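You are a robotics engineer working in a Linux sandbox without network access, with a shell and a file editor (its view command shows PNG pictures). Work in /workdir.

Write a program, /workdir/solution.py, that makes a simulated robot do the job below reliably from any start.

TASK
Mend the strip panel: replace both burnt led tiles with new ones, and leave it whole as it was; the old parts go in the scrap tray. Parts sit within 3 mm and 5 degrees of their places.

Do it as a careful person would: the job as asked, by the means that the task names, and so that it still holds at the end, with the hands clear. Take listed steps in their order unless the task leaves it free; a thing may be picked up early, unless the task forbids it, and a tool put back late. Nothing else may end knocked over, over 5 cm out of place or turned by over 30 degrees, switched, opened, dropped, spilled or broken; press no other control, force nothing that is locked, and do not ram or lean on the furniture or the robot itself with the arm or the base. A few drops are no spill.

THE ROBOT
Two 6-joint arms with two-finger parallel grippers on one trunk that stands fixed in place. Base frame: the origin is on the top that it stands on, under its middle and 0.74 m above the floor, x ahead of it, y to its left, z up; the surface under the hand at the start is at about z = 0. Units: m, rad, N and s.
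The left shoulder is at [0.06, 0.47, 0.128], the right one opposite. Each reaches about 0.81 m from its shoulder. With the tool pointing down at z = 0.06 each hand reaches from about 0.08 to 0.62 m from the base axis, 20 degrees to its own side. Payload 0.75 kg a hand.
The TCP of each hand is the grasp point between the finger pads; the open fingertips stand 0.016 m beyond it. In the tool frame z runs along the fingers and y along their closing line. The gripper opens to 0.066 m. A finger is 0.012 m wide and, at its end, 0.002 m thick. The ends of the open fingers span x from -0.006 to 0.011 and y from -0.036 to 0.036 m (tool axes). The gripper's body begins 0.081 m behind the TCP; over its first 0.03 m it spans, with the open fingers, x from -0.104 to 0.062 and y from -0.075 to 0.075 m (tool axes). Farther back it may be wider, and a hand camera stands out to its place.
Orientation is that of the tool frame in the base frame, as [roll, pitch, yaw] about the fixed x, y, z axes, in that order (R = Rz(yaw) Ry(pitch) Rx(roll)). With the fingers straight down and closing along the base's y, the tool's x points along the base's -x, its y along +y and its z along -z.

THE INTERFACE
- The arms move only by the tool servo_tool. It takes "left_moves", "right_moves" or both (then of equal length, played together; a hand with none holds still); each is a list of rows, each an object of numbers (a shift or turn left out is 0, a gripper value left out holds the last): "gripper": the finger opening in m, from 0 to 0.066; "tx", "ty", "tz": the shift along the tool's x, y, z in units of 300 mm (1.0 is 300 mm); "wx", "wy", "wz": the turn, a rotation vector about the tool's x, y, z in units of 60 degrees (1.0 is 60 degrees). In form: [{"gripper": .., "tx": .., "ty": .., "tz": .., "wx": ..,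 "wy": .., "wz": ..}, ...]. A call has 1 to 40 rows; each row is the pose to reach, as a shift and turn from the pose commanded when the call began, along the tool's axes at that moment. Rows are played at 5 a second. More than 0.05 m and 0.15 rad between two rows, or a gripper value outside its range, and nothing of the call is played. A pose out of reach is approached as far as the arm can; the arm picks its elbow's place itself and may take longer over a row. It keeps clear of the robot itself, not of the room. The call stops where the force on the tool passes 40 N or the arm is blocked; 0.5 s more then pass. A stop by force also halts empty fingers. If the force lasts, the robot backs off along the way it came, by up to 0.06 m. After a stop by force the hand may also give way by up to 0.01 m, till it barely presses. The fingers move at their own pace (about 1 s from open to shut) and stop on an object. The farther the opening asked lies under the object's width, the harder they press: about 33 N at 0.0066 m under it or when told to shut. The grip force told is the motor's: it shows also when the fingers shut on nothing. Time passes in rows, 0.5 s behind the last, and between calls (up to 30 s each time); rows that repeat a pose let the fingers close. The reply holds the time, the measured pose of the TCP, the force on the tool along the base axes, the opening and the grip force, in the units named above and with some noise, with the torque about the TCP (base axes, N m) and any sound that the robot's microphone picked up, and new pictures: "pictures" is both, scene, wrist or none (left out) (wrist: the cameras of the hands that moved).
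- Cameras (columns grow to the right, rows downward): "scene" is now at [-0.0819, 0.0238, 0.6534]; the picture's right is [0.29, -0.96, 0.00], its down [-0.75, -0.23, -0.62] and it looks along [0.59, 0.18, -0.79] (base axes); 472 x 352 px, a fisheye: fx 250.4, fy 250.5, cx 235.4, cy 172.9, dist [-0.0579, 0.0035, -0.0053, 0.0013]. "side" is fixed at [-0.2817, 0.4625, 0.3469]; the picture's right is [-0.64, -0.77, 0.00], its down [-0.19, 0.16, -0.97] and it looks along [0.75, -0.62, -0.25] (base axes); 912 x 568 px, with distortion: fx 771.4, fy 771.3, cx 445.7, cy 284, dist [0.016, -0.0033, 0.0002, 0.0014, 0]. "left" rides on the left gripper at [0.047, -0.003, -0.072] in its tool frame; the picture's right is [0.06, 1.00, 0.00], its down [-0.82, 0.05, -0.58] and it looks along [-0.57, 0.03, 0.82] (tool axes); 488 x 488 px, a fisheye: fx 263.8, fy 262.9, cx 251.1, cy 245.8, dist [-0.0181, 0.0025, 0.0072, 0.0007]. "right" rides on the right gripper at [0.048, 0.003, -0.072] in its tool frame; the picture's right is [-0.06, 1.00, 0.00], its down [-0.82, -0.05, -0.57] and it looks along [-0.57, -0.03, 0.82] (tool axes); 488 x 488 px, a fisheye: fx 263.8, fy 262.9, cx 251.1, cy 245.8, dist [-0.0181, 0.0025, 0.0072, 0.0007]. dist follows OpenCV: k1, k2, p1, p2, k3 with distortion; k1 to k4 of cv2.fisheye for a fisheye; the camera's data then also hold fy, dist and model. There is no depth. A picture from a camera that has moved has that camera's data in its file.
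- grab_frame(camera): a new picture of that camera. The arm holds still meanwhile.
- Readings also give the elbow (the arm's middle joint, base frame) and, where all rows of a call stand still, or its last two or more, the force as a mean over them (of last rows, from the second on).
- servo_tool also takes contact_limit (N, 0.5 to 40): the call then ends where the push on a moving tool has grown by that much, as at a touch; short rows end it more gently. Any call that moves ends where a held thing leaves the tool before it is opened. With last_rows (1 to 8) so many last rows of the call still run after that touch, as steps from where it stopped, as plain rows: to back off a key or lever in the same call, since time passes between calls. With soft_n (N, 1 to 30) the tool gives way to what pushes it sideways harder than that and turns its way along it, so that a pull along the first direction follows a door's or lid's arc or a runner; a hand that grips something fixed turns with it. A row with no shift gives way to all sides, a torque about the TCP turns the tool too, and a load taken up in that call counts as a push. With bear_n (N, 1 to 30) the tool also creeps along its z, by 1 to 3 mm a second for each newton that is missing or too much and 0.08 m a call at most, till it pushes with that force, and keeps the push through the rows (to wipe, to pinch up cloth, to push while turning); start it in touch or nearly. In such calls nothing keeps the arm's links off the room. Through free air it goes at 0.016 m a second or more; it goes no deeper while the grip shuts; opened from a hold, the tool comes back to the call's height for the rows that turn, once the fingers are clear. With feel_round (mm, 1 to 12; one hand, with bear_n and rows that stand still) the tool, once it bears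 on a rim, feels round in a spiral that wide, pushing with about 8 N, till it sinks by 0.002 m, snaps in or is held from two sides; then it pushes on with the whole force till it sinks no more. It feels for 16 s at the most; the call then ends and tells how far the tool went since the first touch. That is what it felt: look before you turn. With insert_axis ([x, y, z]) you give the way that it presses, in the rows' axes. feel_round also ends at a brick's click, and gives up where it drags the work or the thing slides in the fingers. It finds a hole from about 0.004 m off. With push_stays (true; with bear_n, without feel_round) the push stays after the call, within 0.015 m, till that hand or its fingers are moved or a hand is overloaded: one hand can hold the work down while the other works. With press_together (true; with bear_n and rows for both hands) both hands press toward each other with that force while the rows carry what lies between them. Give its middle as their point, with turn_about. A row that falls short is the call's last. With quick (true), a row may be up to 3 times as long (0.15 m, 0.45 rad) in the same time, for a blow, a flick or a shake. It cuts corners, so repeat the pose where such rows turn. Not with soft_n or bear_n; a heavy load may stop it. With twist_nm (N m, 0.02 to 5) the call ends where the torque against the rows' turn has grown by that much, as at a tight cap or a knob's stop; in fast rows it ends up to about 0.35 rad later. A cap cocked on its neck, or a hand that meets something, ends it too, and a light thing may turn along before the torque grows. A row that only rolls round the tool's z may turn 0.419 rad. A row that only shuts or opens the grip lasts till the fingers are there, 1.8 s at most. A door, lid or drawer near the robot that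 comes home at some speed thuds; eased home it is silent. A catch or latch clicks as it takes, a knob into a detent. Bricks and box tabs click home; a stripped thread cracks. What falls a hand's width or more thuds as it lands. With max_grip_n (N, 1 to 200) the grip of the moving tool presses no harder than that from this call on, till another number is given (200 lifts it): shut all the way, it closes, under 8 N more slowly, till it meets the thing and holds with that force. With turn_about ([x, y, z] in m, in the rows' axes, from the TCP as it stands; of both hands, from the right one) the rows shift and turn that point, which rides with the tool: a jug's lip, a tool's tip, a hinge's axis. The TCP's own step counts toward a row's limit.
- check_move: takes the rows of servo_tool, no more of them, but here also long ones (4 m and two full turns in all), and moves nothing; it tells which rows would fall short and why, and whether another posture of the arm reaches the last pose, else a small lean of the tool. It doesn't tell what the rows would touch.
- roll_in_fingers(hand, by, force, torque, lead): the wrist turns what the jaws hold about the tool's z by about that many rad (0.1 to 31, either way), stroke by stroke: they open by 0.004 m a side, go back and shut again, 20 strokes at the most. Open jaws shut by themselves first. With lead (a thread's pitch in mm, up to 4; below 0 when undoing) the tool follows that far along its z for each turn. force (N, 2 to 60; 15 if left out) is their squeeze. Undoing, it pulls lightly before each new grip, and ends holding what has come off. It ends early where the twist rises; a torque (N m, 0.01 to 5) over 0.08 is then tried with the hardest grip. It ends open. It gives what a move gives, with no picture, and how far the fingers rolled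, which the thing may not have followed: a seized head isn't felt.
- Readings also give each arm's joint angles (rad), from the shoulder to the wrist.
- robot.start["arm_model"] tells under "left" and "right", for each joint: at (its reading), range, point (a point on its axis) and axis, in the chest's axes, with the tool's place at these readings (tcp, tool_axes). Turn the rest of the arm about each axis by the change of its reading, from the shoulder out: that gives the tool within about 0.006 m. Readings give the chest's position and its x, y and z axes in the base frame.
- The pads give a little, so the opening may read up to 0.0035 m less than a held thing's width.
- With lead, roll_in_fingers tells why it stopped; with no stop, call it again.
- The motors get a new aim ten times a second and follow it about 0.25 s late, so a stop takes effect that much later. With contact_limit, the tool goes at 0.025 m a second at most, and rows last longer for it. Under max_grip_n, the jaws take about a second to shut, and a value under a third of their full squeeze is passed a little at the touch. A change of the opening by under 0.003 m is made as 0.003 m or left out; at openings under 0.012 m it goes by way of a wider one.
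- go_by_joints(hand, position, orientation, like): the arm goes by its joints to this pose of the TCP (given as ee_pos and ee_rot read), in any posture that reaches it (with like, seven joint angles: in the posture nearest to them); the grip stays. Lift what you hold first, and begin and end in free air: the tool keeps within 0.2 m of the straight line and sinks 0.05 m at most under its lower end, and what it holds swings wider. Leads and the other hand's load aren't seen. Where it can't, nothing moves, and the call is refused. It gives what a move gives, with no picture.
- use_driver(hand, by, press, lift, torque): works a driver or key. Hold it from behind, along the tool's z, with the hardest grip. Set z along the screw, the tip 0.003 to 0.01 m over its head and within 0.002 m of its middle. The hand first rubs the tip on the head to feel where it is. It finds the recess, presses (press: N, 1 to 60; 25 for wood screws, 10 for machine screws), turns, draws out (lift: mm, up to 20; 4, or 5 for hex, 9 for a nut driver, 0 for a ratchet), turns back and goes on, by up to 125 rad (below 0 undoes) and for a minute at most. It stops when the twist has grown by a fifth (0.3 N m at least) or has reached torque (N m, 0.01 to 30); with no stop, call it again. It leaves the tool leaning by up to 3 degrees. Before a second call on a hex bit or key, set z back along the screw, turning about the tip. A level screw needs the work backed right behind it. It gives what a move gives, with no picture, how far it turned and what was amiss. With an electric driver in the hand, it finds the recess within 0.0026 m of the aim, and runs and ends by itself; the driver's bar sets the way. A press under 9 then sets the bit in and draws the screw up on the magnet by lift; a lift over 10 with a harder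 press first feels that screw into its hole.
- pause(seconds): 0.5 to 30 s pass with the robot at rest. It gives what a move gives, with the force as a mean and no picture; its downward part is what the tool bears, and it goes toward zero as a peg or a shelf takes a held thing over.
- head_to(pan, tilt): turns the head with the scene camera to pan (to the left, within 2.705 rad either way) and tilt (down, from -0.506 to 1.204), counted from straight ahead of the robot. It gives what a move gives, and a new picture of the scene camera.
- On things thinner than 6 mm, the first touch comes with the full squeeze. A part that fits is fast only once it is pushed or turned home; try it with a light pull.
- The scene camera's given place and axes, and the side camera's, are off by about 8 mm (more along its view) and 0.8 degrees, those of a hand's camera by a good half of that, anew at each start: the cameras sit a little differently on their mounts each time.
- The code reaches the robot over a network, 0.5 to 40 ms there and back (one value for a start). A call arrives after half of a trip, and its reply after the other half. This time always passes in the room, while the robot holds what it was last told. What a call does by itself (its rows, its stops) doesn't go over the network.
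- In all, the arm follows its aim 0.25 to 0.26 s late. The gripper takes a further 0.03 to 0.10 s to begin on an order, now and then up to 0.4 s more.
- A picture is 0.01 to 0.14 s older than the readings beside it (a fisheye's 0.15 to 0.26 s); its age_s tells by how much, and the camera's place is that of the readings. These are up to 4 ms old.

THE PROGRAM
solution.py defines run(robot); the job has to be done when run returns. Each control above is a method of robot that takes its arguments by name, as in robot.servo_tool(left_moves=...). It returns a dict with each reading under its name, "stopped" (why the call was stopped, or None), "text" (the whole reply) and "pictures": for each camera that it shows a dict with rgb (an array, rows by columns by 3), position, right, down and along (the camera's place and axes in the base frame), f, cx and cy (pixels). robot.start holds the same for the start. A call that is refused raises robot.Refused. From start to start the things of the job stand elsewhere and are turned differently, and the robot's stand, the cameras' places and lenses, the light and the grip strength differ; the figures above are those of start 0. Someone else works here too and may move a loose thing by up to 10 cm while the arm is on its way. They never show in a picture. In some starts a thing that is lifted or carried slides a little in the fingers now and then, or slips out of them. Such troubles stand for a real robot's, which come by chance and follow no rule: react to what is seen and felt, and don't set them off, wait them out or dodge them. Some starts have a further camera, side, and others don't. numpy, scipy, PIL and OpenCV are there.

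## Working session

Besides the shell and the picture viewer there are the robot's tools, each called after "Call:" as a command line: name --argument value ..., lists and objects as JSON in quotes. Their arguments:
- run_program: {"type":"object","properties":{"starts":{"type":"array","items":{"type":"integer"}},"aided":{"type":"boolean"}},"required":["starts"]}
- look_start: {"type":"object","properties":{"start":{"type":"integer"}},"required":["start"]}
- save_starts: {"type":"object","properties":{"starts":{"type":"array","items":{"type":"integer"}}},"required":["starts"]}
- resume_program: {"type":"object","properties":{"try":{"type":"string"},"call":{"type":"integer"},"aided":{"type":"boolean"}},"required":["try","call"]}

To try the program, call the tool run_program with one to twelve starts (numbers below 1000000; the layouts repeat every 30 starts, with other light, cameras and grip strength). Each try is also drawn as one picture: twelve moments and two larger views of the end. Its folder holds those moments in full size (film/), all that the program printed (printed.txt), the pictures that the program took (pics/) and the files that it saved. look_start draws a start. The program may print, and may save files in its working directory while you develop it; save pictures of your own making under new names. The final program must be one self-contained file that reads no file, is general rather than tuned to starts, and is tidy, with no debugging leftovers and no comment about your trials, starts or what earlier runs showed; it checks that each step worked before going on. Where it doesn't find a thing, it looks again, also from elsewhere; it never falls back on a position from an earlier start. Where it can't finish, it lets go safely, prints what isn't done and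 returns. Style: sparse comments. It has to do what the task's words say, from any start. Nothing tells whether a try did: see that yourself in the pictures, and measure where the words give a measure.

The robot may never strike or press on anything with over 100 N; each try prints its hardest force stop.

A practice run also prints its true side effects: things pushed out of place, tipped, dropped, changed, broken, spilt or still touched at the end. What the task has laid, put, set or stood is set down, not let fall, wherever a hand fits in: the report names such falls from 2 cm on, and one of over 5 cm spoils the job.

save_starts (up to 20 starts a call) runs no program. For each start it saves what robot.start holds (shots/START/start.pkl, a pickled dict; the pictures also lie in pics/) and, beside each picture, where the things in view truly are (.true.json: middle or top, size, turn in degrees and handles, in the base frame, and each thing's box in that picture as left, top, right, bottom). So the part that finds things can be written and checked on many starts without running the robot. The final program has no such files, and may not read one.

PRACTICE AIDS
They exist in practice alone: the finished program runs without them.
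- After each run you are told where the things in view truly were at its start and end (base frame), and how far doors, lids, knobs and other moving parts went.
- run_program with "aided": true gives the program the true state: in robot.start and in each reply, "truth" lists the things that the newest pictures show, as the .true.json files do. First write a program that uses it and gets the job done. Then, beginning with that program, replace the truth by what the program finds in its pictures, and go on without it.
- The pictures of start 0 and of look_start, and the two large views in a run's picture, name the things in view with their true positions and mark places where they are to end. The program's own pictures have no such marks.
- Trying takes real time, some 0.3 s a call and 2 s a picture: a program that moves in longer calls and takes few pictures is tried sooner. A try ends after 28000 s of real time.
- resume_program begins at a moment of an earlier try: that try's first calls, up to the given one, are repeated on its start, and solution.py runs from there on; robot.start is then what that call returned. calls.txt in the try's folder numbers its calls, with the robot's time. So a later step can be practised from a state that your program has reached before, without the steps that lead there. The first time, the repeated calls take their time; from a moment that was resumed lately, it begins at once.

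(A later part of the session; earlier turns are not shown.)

```bash
cd /workdir; mkdir -p tmp; cat > tmp/summ.py <<'E'
import json,glob,pickle
for s in range(30):
    things={}
    for f in glob.glob(f'shots/{s}/pics/*.true.json'):
        for t in json.load(open(f))['things']:
            c=t.get('centre',t.get('top'))
            things[(t['name'],tuple(c))]=t
    d=pickle.load(open(f'shots/{s}/start.pkl','rb'))
    print('==',s,list(d['pictures']),d['left_ee_pos'],d['right_ee_pos'],d['head pan, tilt'], d['chest position'])
    for (n,c),t in sorted(things.items()):
        if n=='led tile' and c[2]>0.03: continue
        if n=='scrap tray inside': continue
        print('   ',n,c,t['size'],t['yaw'])
E
python3 tmp/summ.py
```

```text
== 0 ['scene', 'right', 'left', 'side'] [0.3354, 0.108, 0.2283] [0.3522, -0.2239, 0.2298] [0.297, 0.906] [0.0, 0.0001, 0.1281]
    blue driver (0.36, 0.475, 0.01) [0.018, 0.044, 0.02] -89.0
    burnt led tile (0.31, -0.106, 0.044) [0.038, 0.038, 0.016] -90.0
    burnt led tile (0.31, 0.048, 0.044) [0.038, 0.038, 0.016] -90.0
    leaflet (0.623, 0.054, 0.133) [0.42, 0.193, 0.265] -85.0
    led tile (0.158, 0.007, 0.008) [0.038, 0.038, 0.016] -18.0
    led tile (0.439, -0.013, 0.008) [0.038, 0.038, 0.016] -6.0
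    louvred mask (0.31, -0.068, 0.046) [0.115, 0.045, 0.019] -90.0
    louvred mask (0.31, 0.048, 0.046) [0.115, 0.045, 0.019] -90.0
    scrap tray (0.33, -0.285, 0.013) [0.13, 0.11, 0.026] -90.0
    short green bar (0.265, 0.475, 0.009) [0.04, 0.012, 0.018] -2.0
== 1 ['scene', 'right', 'left', 'side'] [0.3408, 0.0884, 0.2274] [0.3137, -0.1609, 0.2295] [-0.223, 0.911] [-0.0002, -0.0, 0.1279]
    blue driver (0.36, 0.475, 0.01) [0.018, 0.044, 0.02] -89.0
    burnt led tile (0.31, -0.106, 0.044) [0.038, 0.038, 0.016] -90.0
    burnt led tile (0.31, 0.048, 0.044) [0.038, 0.038, 0.016] -90.0
    leaflet (0.565, 0.124, 0.133) [0.42, 0.193, 0.265] -87.0
    led tile (0.278, 0.251, 0.008) [0.038, 0.038, 0.016] 147.0
    led tile (0.412, 0.014, 0.008) [0.038, 0.038, 0.016] 42.0
    louvred mask (0.31, -0.068, 0.046) [0.115, 0.045, 0.019] -90.0
    louvred mask (0.31, 0.048, 0.046) [0.115, 0.045, 0.019] -90.0
    scrap tray (0.33, -0.285, 0.013) [0.13, 0.11, 0.026] -90.0
== 2 ['scene', 'right', 'left', 'side'] [0.3329, 0.1185, 0.2282] [0.2902, -0.2025, 0.2889] [0.213, 0.642] [0.0002, -0.0001, 0.128]
    blue driver (0.36, 0.475, 0.01) [0.018, 0.044, 0.02] -89.0
    burnt led tile (0.31, -0.106, 0.044) [0.038, 0.038, 0.016] -90.0
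    burnt led tile (0.31, 0.048, 0.044) [0.038, 0.038, 0.016] -90.0
    leaflet (0.567, -0.113, 0.133) [0.42, 0.193, 0.265] -77.0
    led tile (0.388, -0.101, 0.008) [0.038, 0.038, 0.016] 10.0
    led tile (0.403, 0.244, 0.008) [0.038, 0.038, 0.016] 27.0
    louvred mask (0.31, -0.068, 0.046) [0.115, 0.045, 0.019] -90.0
    louvred mask (0.31, 0.048, 0.046) [0.115, 0.045, 0.019] -90.0
    scrap tray (0.33, -0.285, 0.013) [0.13, 0.11, 0.026] -90.0
    short green bar (0.265, 0.475, 0.009) [0.04, 0.012, 0.018] -2.0
== 3 ['scene', 'right', 'left', 'side'] [0.3447, 0.0746, 0.2269] [0.3225, -0.2656, 0.2769] [0.017, 0.73] [0.0001, 0.0002, 0.128]
    blue driver (0.36, 0.425, 0.01) [0.018, 0.044, 0.02] -89.0
    burnt led tile (0.31, -0.156, 0.044) [0.038, 0.038, 0.016] -90.0
    burnt led tile (0.31, -0.002, 0.044) [0.038, 0.038, 0.016] -90.0
    leaflet (0.57, -0.062, 0.133) [0.42, 0.193, 0.265] -89.0
    led tile (0.152, 0.231, 0.008) [0.038, 0.038, 0.016] -34.0
    led tile (0.392, 0.075, 0.008) [0.038, 0.038, 0.016] -153.0
    louvred mask (0.31, -0.118, 0.046) [0.115, 0.045, 0.019] -90.0
    louvred mask (0.31, -0.002, 0.046) [0.115, 0.045, 0.019] -90.0
    scrap tray (0.33, -0.335, 0.013) [0.13, 0.11, 0.026] -90.0
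    short green bar (0.265, 0.425, 0.009) [0.04, 0.012, 0.018] -2.0
== 4 ['scene', 'right', 'left', 'side'] [0.2821, 0.0601, 0.2666] [0.314, -0.1603, 0.2293] [-0.237, 0.85] [0.0, 0.0, 0.128]
    burnt led tile (0.31, -0.106, 0.044) [0.038, 0.038, 0.016] -90.0
    burnt led tile (0.31, 0.048, 0.044) [0.038, 0.038, 0.016] -90.0
    leaflet (0.638, 0.004, 0.133) [0.42, 0.193, 0.265] -89.0
    led tile (0.401, 0.324, 0.008) [0.038, 0.038, 0.016] 83.0
    led tile (0.434, 0.118, 0.008) [0.038, 0.038, 0.016] 142.0
    louvred mask (0.31, -0.068, 0.046) [0.115, 0.045, 0.019] -90.0
    louvred mask (0.31, 0.048, 0.046) [0.115, 0.045, 0.019] -90.0
    scrap tray (0.33, -0.285, 0.013) [0.13, 0.11, 0.026] -90.0
== 5 ['scene', 'right', 'left', 'side'] [0.2824, 0.0577, 0.2707] [0.3117, -0.1641, 0.2291] [-0.379, 1.201] [-0.0, -0.0, 0.1281]
    burnt led tile (0.31, -0.106, 0.044) [0.038, 0.038, 0.016] -90.0
    burnt led tile (0.31, 0.048, 0.044) [0.038, 0.038, 0.016] -90.0
    leaflet (0.609, -0.018, 0.133) [0.42, 0.193, 0.265] -100.0
    led tile (0.214, 0.015, 0.008) [0.038, 0.038, 0.016] -166.0
    led tile (0.416, -0.022, 0.008) [0.038, 0.038, 0.016] -93.0
    louvred mask (0.31, -0.068, 0.046) [0.115, 0.045, 0.019] -90.0
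    louvred mask (0.31, 0.048, 0.046) [0.115, 0.045, 0.019] -90.0
    scrap tray (0.33, -0.285, 0.013) [0.13, 0.11, 0.026] -90.0
== 6 ['scene', 'right', 'left', 'side'] [0.272, 0.0974, 0.2767] [0.3594, -0.2116, 0.2293] [-0.492, 0.808] [0.0, 0.0, 0.1279]
    burnt led tile (0.26, -0.106, 0.044) [0.038, 0.038, 0.016] -90.0
    burnt led tile (0.26, 0.048, 0.044) [0.038, 0.038, 0.016] -90.0
    leaflet (0.536, 0.001, 0.133) [0.42, 0.193, 0.265] -88.0
    led tile (0.342, -0.102, 0.008) [0.038, 0.038, 0.016] -53.0
    led tile (0.353, 0.245, 0.008) [0.038, 0.038, 0.016] -121.0
    louvred mask (0.26, -0.068, 0.046) [0.115, 0.045, 0.019] -90.0
    louvred mask (0.26, 0.048, 0.046) [0.115, 0.045, 0.019] -90.0
    scrap tray (0.28, -0.285, 0.013) [0.13, 0.11, 0.026] -90.0
== 7 ['scene', 'right', 'left', 'side'] [0.3393, 0.0967, 0.228] [0.3503, -0.2272, 0.2295] [0.19, 1.201] [-0.0001, -0.0, 0.128]
    blue driver (0.36, 0.475, 0.01) [0.018, 0.044, 0.02] -89.0
    burnt led tile (0.31, -0.106, 0.044) [0.038, 0.038, 0.016] -90.0
    burnt led tile (0.31, 0.048, 0.044) [0.038, 0.038, 0.016] -90.0
    leaflet (0.581, -0.076, 0.133) [0.42, 0.193, 0.265] -77.0
    led tile (0.136, 0.161, 0.008) [0.038, 0.038, 0.016] 133.0
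    led tile (0.266, 0.286, 0.008) [0.038, 0.038, 0.016] 163.0
    louvred mask (0.31, -0.068, 0.046) [0.115, 0.045, 0.019] -90.0
    louvred mask (0.31, 0.048, 0.046) [0.115, 0.045, 0.019] -90.0
    scrap tray (0.33, -0.285, 0.013) [0.13, 0.11, 0.026] -90.0
    short green bar (0.265, 0.475, 0.009) [0.04, 0.012, 0.018] -2.0
== 8 ['scene', 'right', 'left', 'side'] [0.2875, 0.0012, 0.2324] [0.3293, -0.3088, 0.2894] [-0.602, 0.929] [0.0, 0.0, 0.128]
    burnt led tile (0.26, -0.156, 0.044) [0.038, 0.038, 0.016] -90.0
    burnt led tile (0.26, -0.002, 0.044) [0.038, 0.038, 0.016] -90.0
    leaflet (0.547, -0.106, 0.133) [0.42, 0.193, 0.265] -87.0
    led tile (0.114, -0.022, 0.008) [0.038, 0.038, 0.016] 145.0
    led tile (0.361, 0.199, 0.008) [0.038, 0.038, 0.016] 48.0
    louvred mask (0.26, -0.118, 0.046) [0.115, 0.045, 0.019] -90.0
    louvred mask (0.26, -0.002, 0.046) [0.115, 0.045, 0.019] -90.0
    scrap tray (0.28, -0.335, 0.013) [0.13, 0.11, 0.026] -90.0
== 9 ['scene', 'right', 'left', 'side'] [0.3449, 0.0724, 0.2272] [0.3578, -0.2148, 0.2291] [-0.286, 1.201] [-0.0001, -0.0, 0.128]
    burnt led tile (0.31, -0.106, 0.044) [0.038, 0.038, 0.016] -90.0
    burnt led tile (0.31, 0.048, 0.044) [0.038, 0.038, 0.016] -90.0
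    leaflet (0.577, -0.125, 0.133) [0.42, 0.193, 0.265] -81.0
    led tile (0.391, 0.181, 0.008) [0.038, 0.038, 0.016] -139.0
    led tile (0.475, 0.17, 0.008) [0.038, 0.038, 0.016] 9.0
    louvred mask (0.31, -0.068, 0.046) [0.115, 0.045, 0.019] -90.0
    louvred mask (0.31, 0.048, 0.046) [0.115, 0.045, 0.019] -90.0
    scrap tray (0.33, -0.285, 0.013) [0.13, 0.11, 0.026] -90.0
== 10 ['scene', 'right', 'left', 'side'] [0.2865, 0.0355, 0.2729] [0.3452, -0.2353, 0.2557] [-0.442, 1.141] [-0.0002, 0.0, 0.128]
    burnt led tile (0.31, -0.156, 0.044) [0.038, 0.038, 0.016] -90.0
    burnt led tile (0.31, -0.002, 0.044) [0.038, 0.038, 0.016] -90.0
    leaflet (0.515, 0.033, 0.133) [0.42, 0.193, 0.265] -98.0
    led tile (0.22, 0.012, 0.008) [0.038, 0.038, 0.016] -134.0
    led tile (0.227, 0.172, 0.008) [0.038, 0.038, 0.016] 70.0
    louvred mask (0.31, -0.118, 0.046) [0.115, 0.045, 0.019] -90.0
    louvred mask (0.31, -0.002, 0.046) [0.115, 0.045, 0.019] -90.0
    scrap tray (0.33, -0.335, 0.013) [0.13, 0.11, 0.026] -90.0
== 11 ['scene', 'right', 'left', 'side'] [0.3973, 0.4711, 0.306] [0.287, -0.3405, 0.3137] [-0.756, 1.201] [0.0002, 0.0002, 0.1281]
    black visor (0.395, 0.485, 0.021) [0.076, 0.016, 0.042] -88.0
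    burnt led tile (0.26, -0.206, 0.044) [0.038, 0.038, 0.016] -90.0
    burnt led tile (0.26, -0.052, 0.044) [0.038, 0.038, 0.016] -90.0
    led tile (0.101, -0.076, 0.008) [0.038, 0.038, 0.016] 133.0
    led tile (0.397, -0.075, 0.008) [0.038, 0.038, 0.016] -121.0
    long green bar (0.312, 0.425, 0.009) [0.012, 0.05, 0.018] -88.0
    long green bar (0.312, 0.475, 0.009) [0.012, 0.05, 0.018] -91.0
    louvred mask (0.26, -0.168, 0.046) [0.115, 0.045, 0.019] -90.0
    louvred mask (0.26, -0.052, 0.046) [0.115, 0.045, 0.019] -90.0
    scrap tray (0.28, -0.385, 0.013) [0.13, 0.11, 0.026] -90.0
    short green bar (0.312, 0.525, 0.009) [0.04, 0.012, 0.018] 2.0
== 12 ['scene', 'right', 'left', 'side'] [0.3444, 0.0741, 0.2278] [0.3082, -0.1716, 0.2293] [-0.169, 1.201] [-0.0001, -0.0, 0.1281]
    burnt led tile (0.31, -0.106, 0.044) [0.038, 0.038, 0.016] -90.0
    burnt led tile (0.31, 0.048, 0.044) [0.038, 0.038, 0.016] -90.0
    leaflet (0.61, 0.04, 0.133) [0.42, 0.193, 0.265] -86.0
    led tile (0.424, 0.029, 0.008) [0.038, 0.038, 0.016] 168.0
    led tile (0.438, 0.156, 0.008) [0.038, 0.038, 0.016] -128.0
    louvred mask (0.31, -0.068, 0.046) [0.115, 0.045, 0.019] -90.0
    louvred mask (0.31, 0.048, 0.046) [0.115, 0.045, 0.019] -90.0
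    scrap tray (0.33, -0.285, 0.013) [0.13, 0.11, 0.026] -90.0
== 13 ['scene', 'right', 'left', 'side'] [0.2831, 0.0558, 0.2597] [0.3153, -0.1579, 0.229] [0.283, 0.869] [-0.0003, 0.0002, 0.128]
    burnt led tile (0.26, -0.106, 0.044) [0.038, 0.038, 0.016] -90.0
    burnt led tile (0.26, 0.048, 0.044) [0.038, 0.038, 0.016] -90.0
    leaflet (0.537, -0.106, 0.133) [0.42, 0.193, 0.265] -100.0
    led tile (0.159, 0.029, 0.008) [0.038, 0.038, 0.016] -34.0
    led tile (0.418, 0.165, 0.008) [0.038, 0.038, 0.016] -168.0
    louvred mask (0.26, -0.068, 0.046) [0.115, 0.045, 0.019] -90.0
    louvred mask (0.26, 0.048, 0.046) [0.115, 0.045, 0.019] -90.0
    scrap tray (0.28, -0.285, 0.013) [0.13, 0.11, 0.026] -90.0
== 14 ['scene', 'right', 'left', 'side'] [0.3424, 0.0845, 0.2271] [0.3114, -0.1666, 0.2637] [0.031, 0.845] [-0.0, -0.0001, 0.1277]
    blue driver (0.36, 0.475, 0.01) [0.018, 0.044, 0.02] -89.0
    burnt led tile (0.31, -0.106, 0.044) [0.038, 0.038, 0.016] -90.0
    burnt led tile (0.31, 0.048, 0.044) [0.038, 0.038, 0.016] -90.0
    leaflet (0.59, 0.108, 0.133) [0.42, 0.193, 0.265] -96.0
    led tile (0.3, 0.287, 0.008) [0.038, 0.038, 0.016] 125.0
    led tile (0.388, -0.044, 0.008) [0.038, 0.038, 0.016] -25.0
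    louvred mask (0.31, -0.068, 0.046) [0.115, 0.045, 0.019] -90.0
    louvred mask (0.31, 0.048, 0.046) [0.115, 0.045, 0.019] -90.0
    scrap tray (0.33, -0.285, 0.013) [0.13, 0.11, 0.026] -90.0
== 15 ['scene', 'right', 'left', 'side'] [0.3458, 0.0674, 0.2269] [0.3546, -0.2198, 0.2299] [0.239, 1.044] [-0.0002, -0.0001, 0.1282]
    burnt led tile (0.31, -0.106, 0.044) [0.038, 0.038, 0.016] -90.0
    burnt led tile (0.31, 0.048, 0.044) [0.038, 0.038, 0.016] -90.0
    leaflet (0.564, 0.081, 0.133) [0.42, 0.193, 0.265] -98.0
    led tile (0.38, 0.238, 0.008) [0.038, 0.038, 0.016] -96.0
    led tile (0.386, 0.138, 0.008) [0.038, 0.038, 0.016] 53.0
    louvred mask (0.31, -0.068, 0.046) [0.115, 0.045, 0.019] -90.0
    louvred mask (0.31, 0.048, 0.046) [0.115, 0.045, 0.019] -90.0
    scrap tray (0.33, -0.285, 0.013) [0.13, 0.11, 0.026] -90.0
== 16 ['scene', 'right', 'left', 'side'] [0.286, 0.0334, 0.2586] [0.3365, -0.3569, 0.289] [-0.543, 0.846] [-0.0001, -0.0, 0.1281]
    burnt led tile (0.26, -0.156, 0.044) [0.038, 0.038, 0.016] -90.0
    burnt led tile (0.26, -0.002, 0.044) [0.038, 0.038, 0.016] -90.0
    leaflet (0.499, 0.072, 0.133) [0.42, 0.193, 0.265] -101.0
    led tile (0.11, 0.055, 0.008) [0.038, 0.038, 0.016] 163.0
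    led tile (0.16, -0.021, 0.008) [0.038, 0.038, 0.016] -155.0
    louvred mask (0.26, -0.118, 0.046) [0.115, 0.045, 0.019] -90.0
    louvred mask (0.26, -0.002, 0.046) [0.115, 0.045, 0.019] -90.0
    scrap tray (0.28, -0.335, 0.013) [0.13, 0.11, 0.026] -90.0
== 17 ['scene', 'right', 'left', 'side'] [0.3953, 0.4689, 0.2559] [0.3693, -0.3331, 0.2627] [-0.333, 1.119] [-0.0, -0.0, 0.128]
    black visor (0.395, 0.535, 0.021) [0.076, 0.016, 0.042] -88.0
    blue driver (0.31, 0.425, 0.01) [0.018, 0.044, 0.02] -89.0
    burnt led tile (0.26, -0.156, 0.044) [0.038, 0.038, 0.016] -90.0
    burnt led tile (0.26, -0.002, 0.044) [0.038, 0.038, 0.016] -90.0
    led tile (0.261, 0.271, 0.008) [0.038, 0.038, 0.016] 0.0
    led tile (0.322, 0.118, 0.008) [0.038, 0.038, 0.016] 74.0
    long green bar (0.312, 0.475, 0.009) [0.012, 0.05, 0.018] -88.0
    long green bar (0.312, 0.525, 0.009) [0.012, 0.05, 0.018] -91.0
    louvred mask (0.26, -0.118, 0.046) [0.115, 0.045, 0.019] -90.0
    louvred mask (0.26, -0.002, 0.046) [0.115, 0.045, 0.019] -90.0
    scrap tray (0.28, -0.335, 0.013) [0.13, 0.11, 0.026] -90.0
== 18 ['scene', 'right', 'left', 'side'] [0.3449, 0.0742, 0.2277] [0.3428, -0.2391, 0.2299] [0.164, 1.201] [-0.0003, 0.0001, 0.1279]
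    burnt led tile (0.31, -0.106, 0.044) [0.038, 0.038, 0.016] -90.0
    burnt led tile (0.31, 0.048, 0.044) [0.038, 0.038, 0.016] -90.0
    leaflet (0.534, -0.083, 0.133) [0.42, 0.193, 0.265] -94.0
    led tile (0.163, -0.084, 0.008) [0.038, 0.038, 0.016] -100.0
    led tile (0.285, 0.226, 0.008) [0.038, 0.038, 0.016] 54.0
    louvred mask (0.31, -0.068, 0.046) [0.115, 0.045, 0.019] -90.0
    louvred mask (0.31, 0.048, 0.046) [0.115, 0.045, 0.019] -90.0
    scrap tray (0.33, -0.285, 0.013) [0.13, 0.11, 0.026] -90.0
== 19 ['scene', 'right', 'left', 'side'] [0.3324, 0.1192, 0.2285] [0.306, -0.1775, 0.2738] [0.307, 1.201] [-0.0001, -0.0002, 0.1279]
    blue driver (0.31, 0.475, 0.01) [0.018, 0.044, 0.02] -89.0
    burnt led tile (0.26, -0.106, 0.044) [0.038, 0.038, 0.016] -90.0
    burnt led tile (0.26, 0.048, 0.044) [0.038, 0.038, 0.016] -90.0
    leaflet (0.553, 0.022, 0.133) [0.42, 0.193, 0.265] -94.0
    led tile (0.185, 0.22, 0.008) [0.038, 0.038, 0.016] 8.0
    led tile (0.386, 0.151, 0.008) [0.038, 0.038, 0.016] -34.0
    louvred mask (0.26, -0.068, 0.046) [0.115, 0.045, 0.019] -90.0
    louvred mask (0.26, 0.048, 0.046) [0.115, 0.045, 0.019] -90.0
    scrap tray (0.28, -0.285, 0.013) [0.13, 0.11, 0.026] -90.0
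    short green bar (0.215, 0.475, 0.009) [0.04, 0.012, 0.018] -2.0
== 20 ['scene', 'right', 'left', 'side'] [0.3382, 0.1009, 0.2278] [0.3533, -0.2226, 0.2296] [-0.628, 0.803] [0.0, 0.0, 0.1278]
    blue driver (0.31, 0.475, 0.01) [0.018, 0.044, 0.02] -89.0
    burnt led tile (0.26, -0.106, 0.044) [0.038, 0.038, 0.016] -90.0
    burnt led tile (0.26, 0.048, 0.044) [0.038, 0.038, 0.016] -90.0
    leaflet (0.527, 0.033, 0.133) [0.42, 0.193, 0.265] -89.0
    led tile (0.161, 0.063, 0.008) [0.038, 0.038, 0.016] 176.0
    led tile (0.341, 0.148, 0.008) [0.038, 0.038, 0.016] 96.0
    louvred mask (0.26, -0.068, 0.046) [0.115, 0.045, 0.019] -90.0
    louvred mask (0.26, 0.048, 0.046) [0.115, 0.045, 0.019] -90.0
    scrap tray (0.28, -0.285, 0.013) [0.13, 0.11, 0.026] -90.0
== 21 ['scene', 'right', 'left', 'side'] [0.344, 0.0765, 0.2278] [0.292, -0.2002, 0.2898] [-0.072, 0.822] [0.0, -0.0, 0.128]
    burnt led tile (0.31, -0.106, 0.044) [0.038, 0.038, 0.016] -90.0
    burnt led tile (0.31, 0.048, 0.044) [0.038, 0.038, 0.016] -90.0
    leaflet (0.529, -0.116, 0.133) [0.42, 0.193, 0.265] -81.0
    led tile (0.187, 0.034, 0.008) [0.038, 0.038, 0.016] -178.0
    led tile (0.22, 0.193, 0.008) [0.038, 0.038, 0.016] -128.0
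    louvred mask (0.31, -0.068, 0.046) [0.115, 0.045, 0.019] -90.0
    louvred mask (0.31, 0.048, 0.046) [0.115, 0.045, 0.019] -90.0
    scrap tray (0.33, -0.285, 0.013) [0.13, 0.11, 0.026] -90.0
== 22 ['scene', 'right', 'left', 'side'] [0.3307, 0.1232, 0.2288] [0.3029, -0.1828, 0.2718] [-0.38, 0.888] [0.0, -0.0002, 0.1281]
    blue driver (0.36, 0.475, 0.01) [0.018, 0.044, 0.02] -89.0
    burnt led tile (0.31, -0.106, 0.044) [0.038, 0.038, 0.016] -90.0
    burnt led tile (0.31, 0.048, 0.044) [0.038, 0.038, 0.016] -90.0
    leaflet (0.628, -0.085, 0.133) [0.42, 0.193, 0.265] -86.0
    led tile (0.217, 0.142, 0.008) [0.038, 0.038, 0.016] 143.0
    led tile (0.41, 0.118, 0.008) [0.038, 0.038, 0.016] -91.0
    louvred mask (0.31, -0.068, 0.046) [0.115, 0.045, 0.019] -90.0
    louvred mask (0.31, 0.048, 0.046) [0.115, 0.045, 0.019] -90.0
    scrap tray (0.33, -0.285, 0.013) [0.13, 0.11, 0.026] -90.0
    short green bar (0.265, 0.475, 0.009) [0.04, 0.012, 0.018] -2.0
== 23 ['scene', 'right', 'left', 'side'] [0.2868, 0.0218, 0.2275] [0.3082, -0.2831, 0.3425] [-0.164, 1.201] [0.0, -0.0001, 0.1279]
    blue driver (0.36, 0.375, 0.01) [0.018, 0.044, 0.02] -89.0
    burnt led tile (0.31, -0.206, 0.044) [0.038, 0.038, 0.016] -90.0
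    burnt led tile (0.31, -0.052, 0.044) [0.038, 0.038, 0.016] -90.0
    leaflet (0.616, -0.236, 0.133) [0.42, 0.193, 0.265] -97.0
    led tile (0.19, -0.028, 0.008) [0.038, 0.038, 0.016] -90.0
    led tile (0.469, 0.134, 0.008) [0.038, 0.038, 0.016] 159.0
    long green bar (0.265, 0.425, 0.009) [0.012, 0.05, 0.018] -94.0
    louvred mask (0.31, -0.168, 0.046) [0.115, 0.045, 0.019] -90.0
    louvred mask (0.31, -0.052, 0.046) [0.115, 0.045, 0.019] -90.0
    scrap tray (0.33, -0.385, 0.013) [0.13, 0.11, 0.026] -90.0
    short green bar (0.265, 0.375, 0.009) [0.04, 0.012, 0.018] -2.0
== 24 ['scene', 'right', 'left', 'side'] [0.346, 0.0694, 0.2272] [0.342, -0.2392, 0.2304] [0.255, 0.812] [-0.0001, 0.0001, 0.128]
    burnt led tile (0.31, -0.106, 0.044) [0.038, 0.038, 0.016] -90.0
    burnt led tile (0.31, 0.048, 0.044) [0.038, 0.038, 0.016] -90.0
    leaflet (0.612, -0.104, 0.133) [0.42, 0.193, 0.265] -85.0
    led tile (0.306, 0.273, 0.008) [0.038, 0.038, 0.016] 141.0
    led tile (0.42, -0.059, 0.008) [0.038, 0.038, 0.016] 22.0
    louvred mask (0.31, -0.068, 0.046) [0.115, 0.045, 0.019] -90.0
    louvred mask (0.31, 0.048, 0.046) [0.115, 0.045, 0.019] -90.0
    scrap tray (0.33, -0.285, 0.013) [0.13, 0.11, 0.026] -90.0
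== 25 ['scene', 'right', 'left', 'side'] [0.3373, 0.1032, 0.2284] [0.3183, -0.1519, 0.2296] [-0.716, 0.712] [-0.0001, 0.0001, 0.1281]
    blue driver (0.36, 0.475, 0.01) [0.018, 0.044, 0.02] -89.0
    burnt led tile (0.31, -0.106, 0.044) [0.038, 0.038, 0.016] -90.0
    burnt led tile (0.31, 0.048, 0.044) [0.038, 0.038, 0.016] -90.0
    leaflet (0.608, 0.127, 0.133) [0.42, 0.193, 0.265] -88.0
    led tile (0.413, -0.05, 0.008) [0.038, 0.038, 0.016] 110.0
    led tile (0.457, 0.025, 0.008) [0.038, 0.038, 0.016] -28.0
    louvred mask (0.31, -0.068, 0.046) [0.115, 0.045, 0.019] -90.0
    louvred mask (0.31, 0.048, 0.046) [0.115, 0.045, 0.019] -90.0
    scrap tray (0.33, -0.285, 0.013) [0.13, 0.11, 0.026] -90.0
    short green bar (0.265, 0.475, 0.009) [0.04, 0.012, 0.018] -2.0
== 26 ['scene', 'right', 'left', 'side'] [0.3295, 0.128, 0.2715] [0.3087, -0.1716, 0.2296] [-0.101, 0.838] [0.0, 0.0, 0.1281]
    blue driver (0.36, 0.475, 0.01) [0.018, 0.044, 0.02] -89.0
    burnt led tile (0.31, -0.106, 0.044) [0.038, 0.038, 0.016] -90.0
    burnt led tile (0.31, 0.048, 0.044) [0.038, 0.038, 0.016] -90.0
    leaflet (0.627, 0.106, 0.133) [0.42, 0.193, 0.265] -88.0
    led tile (0.097, 0.077, 0.008) [0.038, 0.038, 0.016] 131.0
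    led tile (0.466, -0.039, 0.008) [0.038, 0.038, 0.016] -111.0
    louvred mask (0.31, -0.068, 0.046) [0.115, 0.045, 0.019] -90.0
    louvred mask (0.31, 0.048, 0.046) [0.115, 0.045, 0.019] -90.0
    scrap tray (0.33, -0.285, 0.013) [0.13, 0.11, 0.026] -90.0
    short green bar (0.265, 0.475, 0.009) [0.04, 0.012, 0.018] -2.0
== 27 ['scene', 'right', 'left', 'side'] [0.3348, 0.1119, 0.2278] [0.318, -0.1525, 0.2293] [0.04, 1.201] [-0.0, -0.0, 0.1278]
    blue driver (0.36, 0.475, 0.01) [0.018, 0.044, 0.02] -89.0
    burnt led tile (0.31, -0.106, 0.044) [0.038, 0.038, 0.016] -90.0
    burnt led tile (0.31, 0.048, 0.044) [0.038, 0.038, 0.016] -90.0
    leaflet (0.588, -0.041, 0.133) [0.42, 0.193, 0.265] -87.0
    led tile (0.18, 0.073, 0.008) [0.038, 0.038, 0.016] -164.0
    led tile (0.405, -0.135, 0.008) [0.038, 0.038, 0.016] 1.0
    louvred mask (0.31, -0.068, 0.046) [0.115, 0.045, 0.019] -90.0
    louvred mask (0.31, 0.048, 0.046) [0.115, 0.045, 0.019] -90.0
    scrap tray (0.33, -0.285, 0.013) [0.13, 0.11, 0.026] -90.0
    short green bar (0.265, 0.475, 0.009) [0.04, 0.012, 0.018] -2.0
== 28 ['scene', 'right', 'left', 'side'] [0.3362, 0.1076, 0.2641] [0.302, -0.1841, 0.2601] [0.442, 1.201] [-0.0, 0.0001, 0.1281]
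    blue driver (0.36, 0.475, 0.01) [0.018, 0.044, 0.02] -89.0
    burnt led tile (0.31, -0.106, 0.044) [0.038, 0.038, 0.016] -90.0
    burnt led tile (0.31, 0.048, 0.044) [0.038, 0.038, 0.016] -90.0
    leaflet (0.63, -0.047, 0.133) [0.42, 0.193, 0.265] -91.0
    led tile (0.191, 0.245, 0.008) [0.038, 0.038, 0.016] 38.0
    led tile (0.338, 0.324, 0.008) [0.038, 0.038, 0.016] -8.0
    louvred mask (0.31, -0.068, 0.046) [0.115, 0.045, 0.019] -90.0
    louvred mask (0.31, 0.048, 0.046) [0.115, 0.045, 0.019] -90.0
    scrap tray (0.33, -0.285, 0.013) [0.13, 0.11, 0.026] -90.0
    short green bar (0.265, 0.475, 0.009) [0.04, 0.012, 0.018] -2.0
== 29 ['scene', 'right', 'left', 'side'] [0.3427, 0.0845, 0.2277] [0.3191, -0.1492, 0.2289] [-0.147, 0.955] [-0.0, -0.0, 0.1281]
    blue driver (0.36, 0.475, 0.01) [0.018, 0.044, 0.02] -89.0
    burnt led tile (0.31, -0.106, 0.044) [0.038, 0.038, 0.016] -90.0
    burnt led tile (0.31, 0.048, 0.044) [0.038, 0.038, 0.016] -90.0
    leaflet (0.609, -0.112, 0.133) [0.42, 0.193, 0.265] -95.0
    led tile (0.237, 0.007, 0.008) [0.038, 0.038, 0.016] 37.0
    led tile (0.4, 0.124, 0.008) [0.038, 0.038, 0.016] -100.0
    louvred mask (0.31, -0.068, 0.046) [0.115, 0.045, 0.019] -90.0
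    louvred mask (0.31, 0.048, 0.046) [0.115, 0.045, 0.019] -90.0
    scrap tray (0.33, -0.285, 0.013) [0.13, 0.11, 0.026] -90.0
    short green bar (0.265, 0.475, 0.009) [0.04, 0.012, 0.018] -2.0
```

```bash
cd /workdir; python3 -c "
import cv2
a=cv2.imread('shots/0/pics/000_side.png')
cv2.imwrite('tmp/a.png',cv2.resize(a[300:520,270:680],None,fx=3.5,fy=3.5,interpolation=cv2.INTER_CUBIC))
cv2.imwrite('tmp/b.png',cv2.resize(a[130:430,30:430],None,fx=3.5,fy=3.5,interpolation=cv2.INTER_CUBIC))
a=cv2.imread('shots/0/pics/000_left.png')
cv2.imwrite('tmp/c.png',cv2.resize(a,None,fx=3,fy=3,interpolation=cv2.INTER_CUBIC))
"
```

```text
(no output)
```

View /workdir/tmp/a.png

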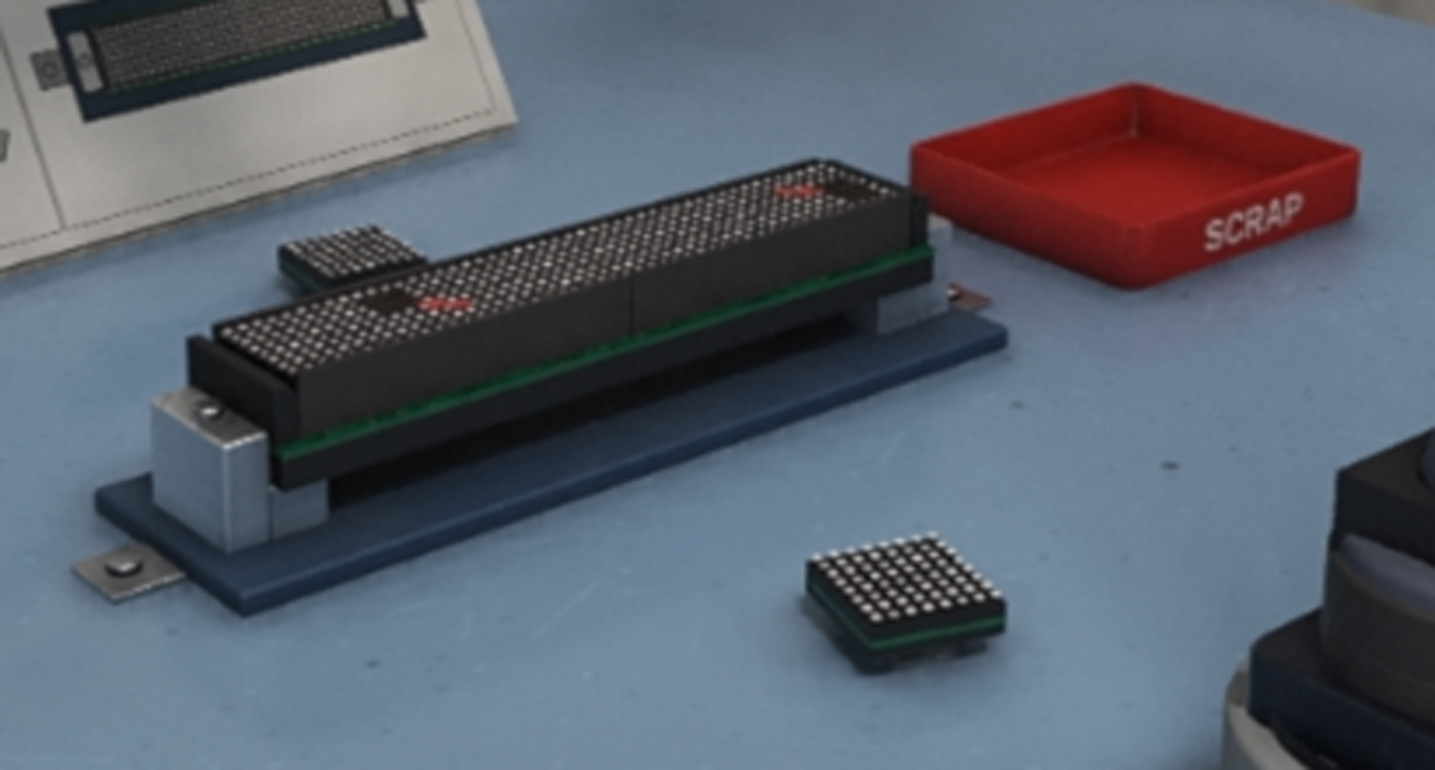

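View /workdir/tmp/b.png

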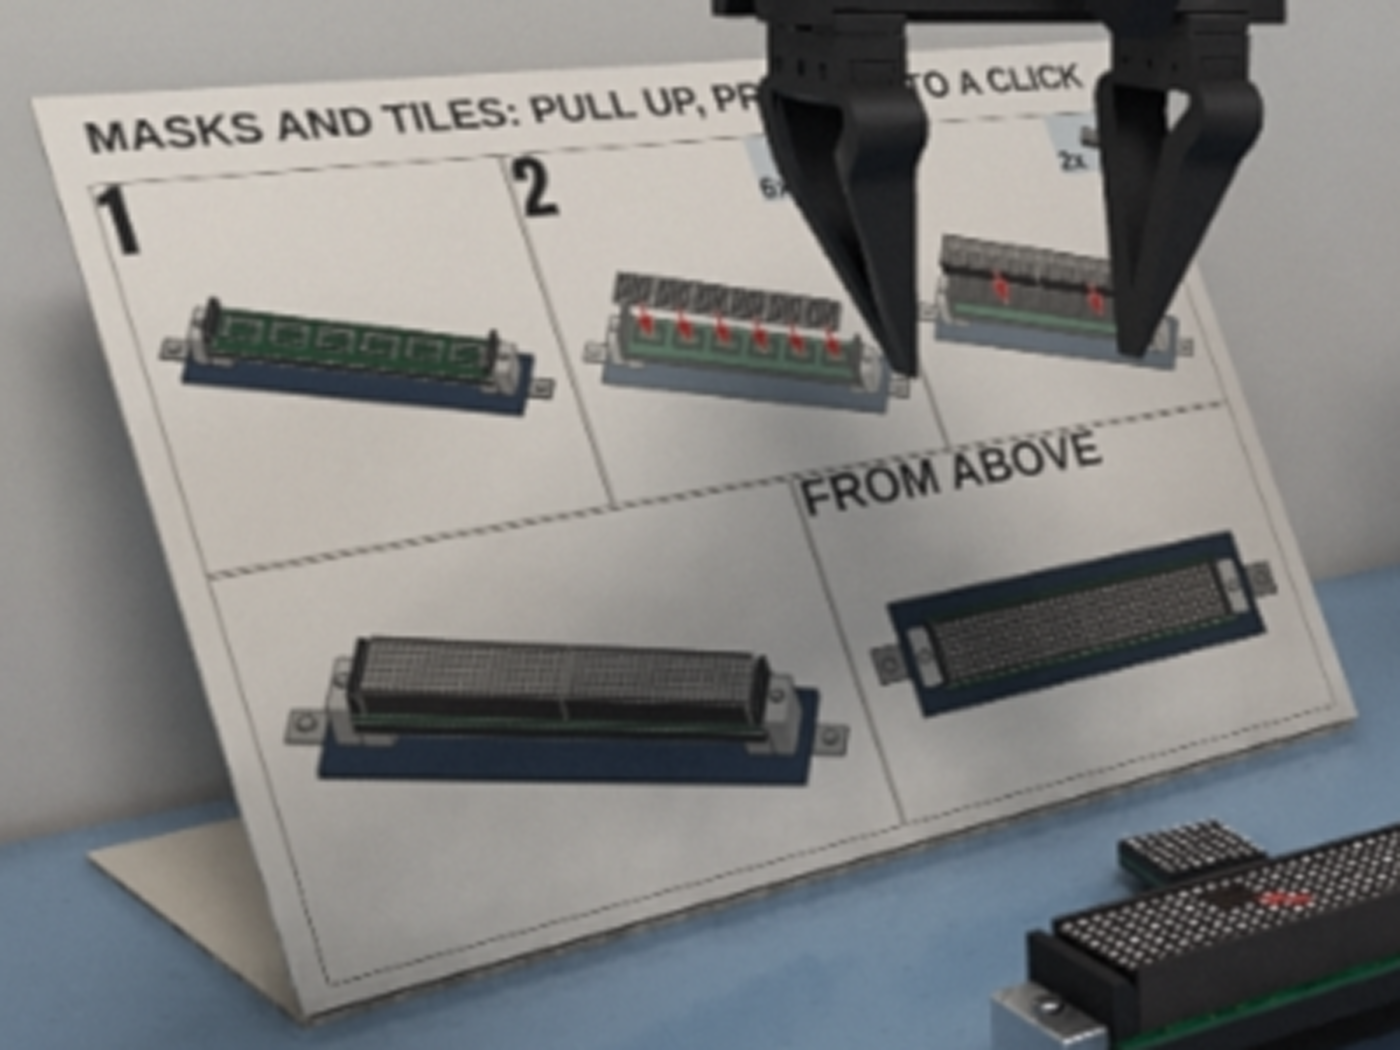

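View /workdir/tmp/c.png

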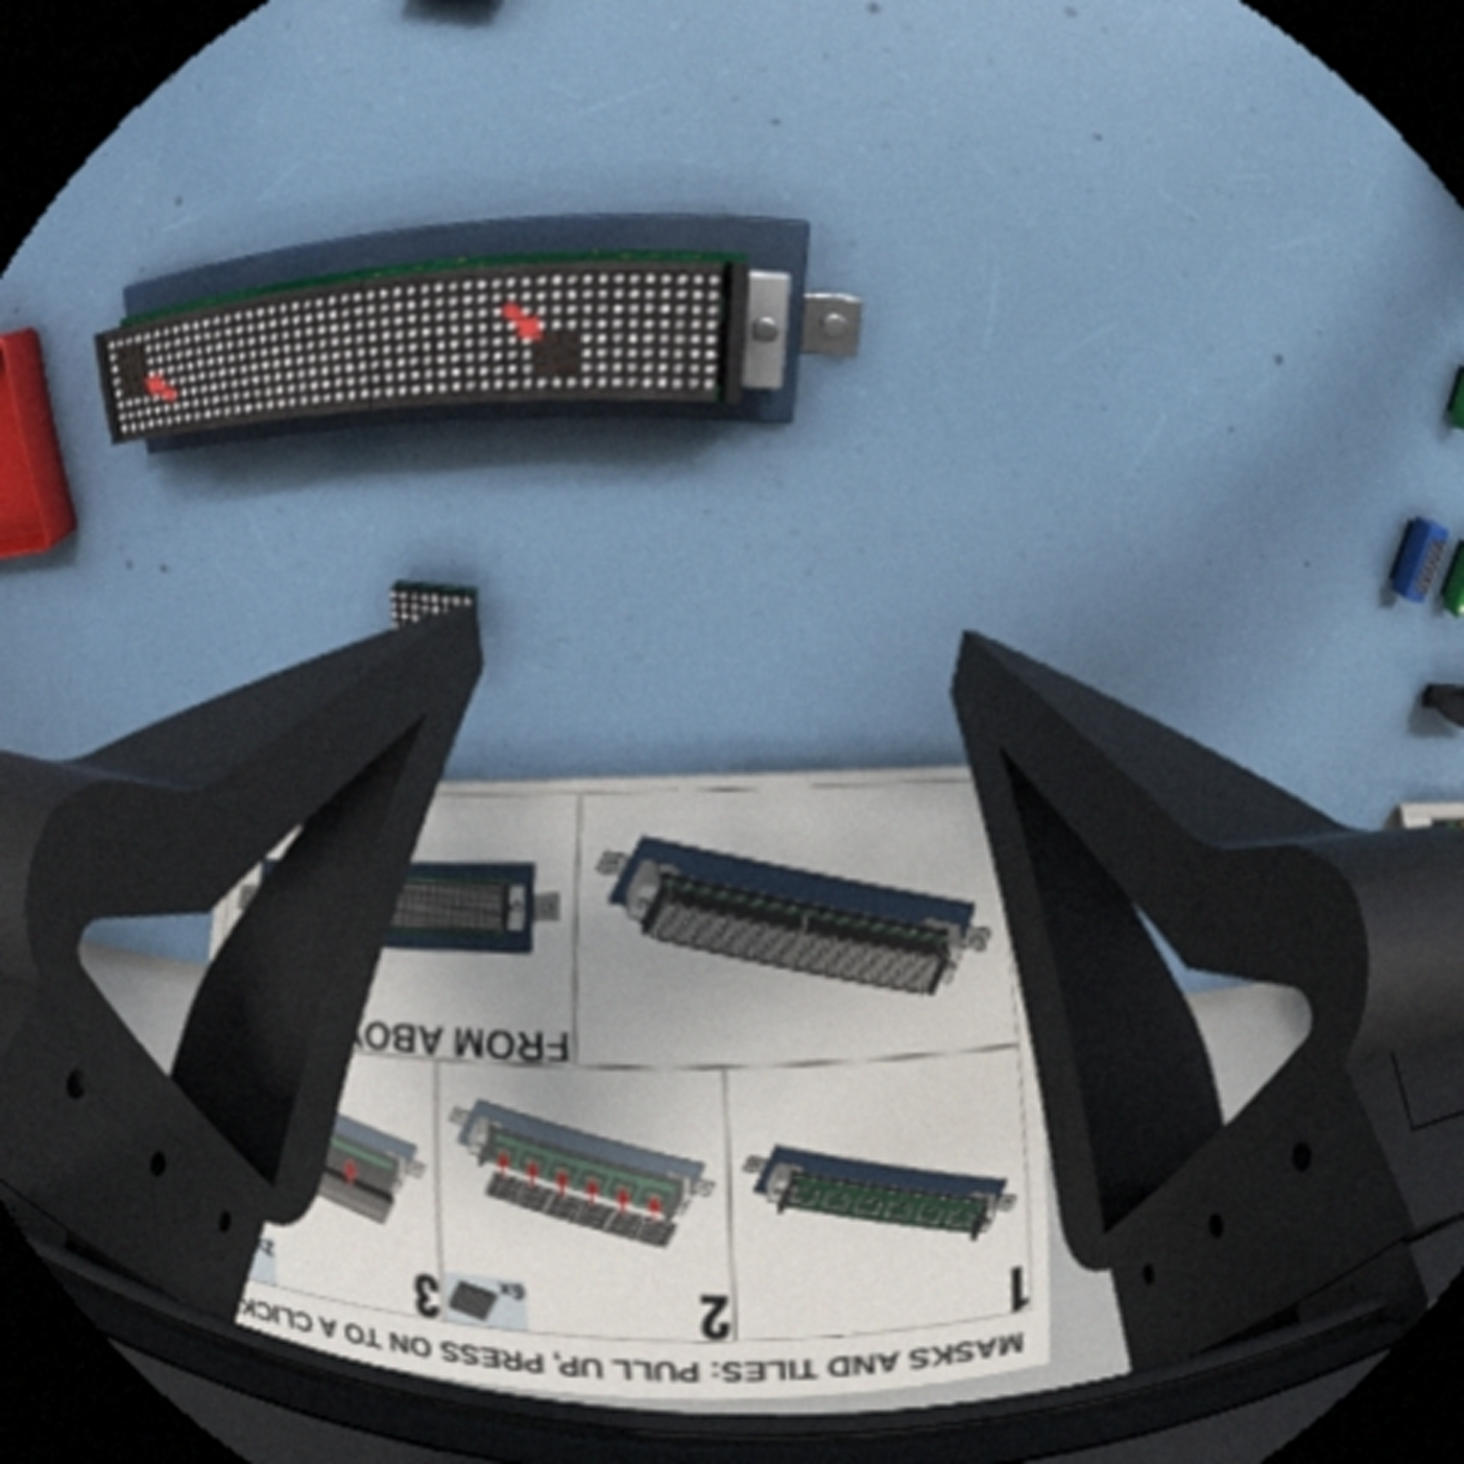

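```bash
cd /workdir; python3 -c "
import cv2,numpy as np
for cam,sc in (('scene',0.8),('left',0.62)):
    ims=[cv2.resize(cv2.imread(f'shots/{s}/pics/000_{cam}.png'),None,fx=sc,fy=sc,interpolation=cv2.INTER_AREA) for s in range(1,21)]
    h,w=ims[0].shape[:2]
    print([i.shape for i in ims])
    ims=[cv2.resize(i,(w,h)) for i in ims]
    cv2.imwrite(f'tmp/m_{cam}.png',np.vstack([np.hstack(ims[i*5:i*5+5]) for i in range(4)]))
"
python3 - <<'E'
import json
for s in range(0,30,3):
    for c in ('left','right','scene','side'):
        d=json.load(open(f'/workdir/shots/{s}/pics/000_{c}.json')); print(s,c,d['position'],d['f'],d['fy'],d['cx'],d['cy'],d['dist'],d['model'])
E
```

```text
[(282, 378, 3), (282, 378, 3), (282, 378, 3), (282, 378, 3), (282, 378, 3), (282, 378, 3), (282, 378, 3), (282, 378, 3), (282, 378, 3), (282, 378, 3), (282, 378, 3), (282, 378, 3), (282, 378, 3), (282, 378, 3), (282, 378, 3), (282, 378, 3), (282, 378, 3), (282, 378, 3), (282, 378, 3), (282, 378, 3)]
[(303, 303, 3), (303, 303, 3), (303, 303, 3), (303, 303, 3), (303, 303, 3), (303, 303, 3), (303, 303, 3), (303, 303, 3), (303, 303, 3), (303, 303, 3), (303, 303, 3), (303, 303, 3), (303, 303, 3), (303, 303, 3), (303, 303, 3), (303, 303, 3), (303, 303, 3), (303, 303, 3), (303, 303, 3), (303, 303, 3)]
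0 left [0.2901, 0.1042, 0.3007] 263.8 262.9 251.1 245.8 [-0.0181, 0.0025, 0.0072, 0.0007] fisheye
0 right [0.3056, -0.2216, 0.302] 263.8 262.9 251.1 245.8 [-0.0181, 0.0025, 0.0072, 0.0007] fisheye
0 scene [-0.0819, 0.0238, 0.6534] 250.4 250.5 235.4 172.9 [-0.0579, 0.0035, -0.0053, 0.0013] fisheye
0 side [-0.2817, 0.4625, 0.3469] 771.4 771.3 445.7 284.0 [0.016, -0.0033, 0.0002, 0.0014, 0] radial
3 left [0.298, 0.0696, 0.2997] 263.8 262.9 251.1 245.8 [-0.0181, 0.0025, 0.0072, 0.0007] fisheye
3 right [0.275, -0.2617, 0.3494] 263.8 262.9 251.1 245.8 [-0.0181, 0.0025, 0.0072, 0.0007] fisheye
3 scene [-0.0684, 0.0015, 0.6686] 250.4 250.5 235.4 172.9 [-0.0579, 0.0035, -0.0053, 0.0013] fisheye
3 side [0.0442, -0.8331, 0.4111] 749.7 749.5 445.7 284.0 [0.016, -0.0033, 0.0002, 0.0014, 0] radial
6 left [0.225, 0.094, 0.3493] 263.8 262.9 251.1 245.8 [-0.0181, 0.0025, 0.0072, 0.0007] fisheye
6 right [0.3151, -0.2076, 0.3006] 263.8 262.9 251.1 245.8 [-0.0181, 0.0025, 0.0072, 0.0007] fisheye
6 scene [-0.0829, -0.0413, 0.6615] 250.4 250.5 235.4 172.9 [-0.0579, 0.0035, -0.0053, 0.0013] fisheye
6 side [-0.2354, 0.5718, 0.4423] 771.4 771.3 445.7 284.0 [0.016, -0.0033, 0.0002, 0.0014, 0] radial
9 left [0.299, 0.0687, 0.2996] 263.8 262.9 251.1 245.8 [-0.0181, 0.0025, 0.0072, 0.0007] fisheye
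9 right [0.3116, -0.2116, 0.3015] 263.8 262.9 251.1 245.8 [-0.0181, 0.0025, 0.0072, 0.0007] fisheye
9 scene [-0.1027, -0.0169, 0.6324] 250.4 250.5 235.4 172.9 [-0.0579, 0.0035, -0.0053, 0.0013] fisheye
9 side [0.0078, -0.7919, 0.3404] 771.4 771.3 445.7 284.0 [0.016, -0.0033, 0.0002, 0.0014, 0] radial
12 left [0.2988, 0.07, 0.3001] 263.8 262.9 251.1 245.8 [-0.0181, 0.0025, 0.0072, 0.0007] fisheye
12 right [0.2615, -0.169, 0.3013] 263.8 262.9 251.1 245.8 [-0.0181, 0.0025, 0.0072, 0.0007] fisheye
12 scene [-0.1012, -0.01, 0.6324] 250.4 250.5 235.4 172.9 [-0.0579, 0.0035, -0.0053, 0.0013] fisheye
12 side [0.1275, -0.8531, 0.3125] 771.4 771.3 445.7 284.0 [0.016, -0.0033, 0.0002, 0.0014, 0] radial
15 left [0.3002, 0.0632, 0.2997] 263.8 262.9 251.1 245.8 [-0.0181, 0.0025, 0.0072, 0.0007] fisheye
15 right [0.3077, -0.2174, 0.3021] 263.8 262.9 251.1 245.8 [-0.0181, 0.0025, 0.0072, 0.0007] fisheye
15 scene [-0.0899, 0.0171, 0.6427] 250.4 250.5 235.4 172.9 [-0.0579, 0.0035, -0.0053, 0.0013] fisheye
15 side [-0.0415, 1.4388, 0.5856] 771.4 771.3 445.7 284.0 [0.016, -0.0033, 0.0002, 0.0014, 0] radial
18 left [0.298, 0.0691, 0.3] 263.8 262.9 251.1 245.8 [-0.0181, 0.0025, 0.0072, 0.0007] fisheye
18 right [0.295, -0.2351, 0.3022] 263.8 262.9 251.1 245.8 [-0.0181, 0.0025, 0.0072, 0.0007] fisheye
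18 scene [-0.1011, 0.0098, 0.6324] 250.4 250.5 235.4 172.9 [-0.0579, 0.0035, -0.0053, 0.0013] fisheye
18 side [-0.2593, -0.6124, 0.4392] 771.4 771.3 445.7 284.0 [0.016, -0.0033, 0.0002, 0.0014, 0] radial
21 left [0.2972, 0.0721, 0.2999] 263.8 262.9 251.1 245.8 [-0.0181, 0.0025, 0.0072, 0.0007] fisheye
21 right [0.2446, -0.1957, 0.3622] 263.8 262.9 251.1 245.8 [-0.0181, 0.0025, 0.0072, 0.0007] fisheye
21 scene [-0.0735, -0.0062, 0.6605] 250.4 250.5 235.4 172.9 [-0.0579, 0.0035, -0.0053, 0.0013] fisheye
21 side [-0.4262, 0.8119, 0.4489] 771.4 771.3 445.7 284.0 [0.016, -0.0033, 0.0002, 0.0014, 0] radial
24 left [0.2987, 0.0649, 0.2999] 263.8 262.9 251.1 245.8 [-0.0181, 0.0025, 0.0072, 0.0007] fisheye
24 right [0.2949, -0.2349, 0.3026] 263.8 262.9 251.1 245.8 [-0.0181, 0.0025, 0.0072, 0.0007] fisheye
24 scene [-0.0755, 0.0221, 0.6613] 250.4 250.5 235.4 172.9 [-0.0579, 0.0035, -0.0053, 0.0013] fisheye
24 side [0.0894, -0.7623, 0.4544] 728.7 728.6 445.7 284.0 [0.016, -0.0033, 0.0002, 0.0014, 0] radial
27 left [0.2885, 0.1089, 0.3003] 263.8 262.9 251.1 245.8 [-0.0181, 0.0025, 0.0072, 0.0007] fisheye
27 right [0.2723, -0.1491, 0.3015] 263.8 262.9 251.1 245.8 [-0.0181, 0.0025, 0.0072, 0.0007] fisheye
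27 scene [-0.1003, 0.0024, 0.6324] 250.4 250.5 235.4 172.9 [-0.0579, 0.0035, -0.0053, 0.0013] fisheye
27 side [-0.11, 0.5043, 0.4419] 743.7 743.6 445.7 284.0 [0.016, -0.0033, 0.0002, 0.0014, 0] radial
```

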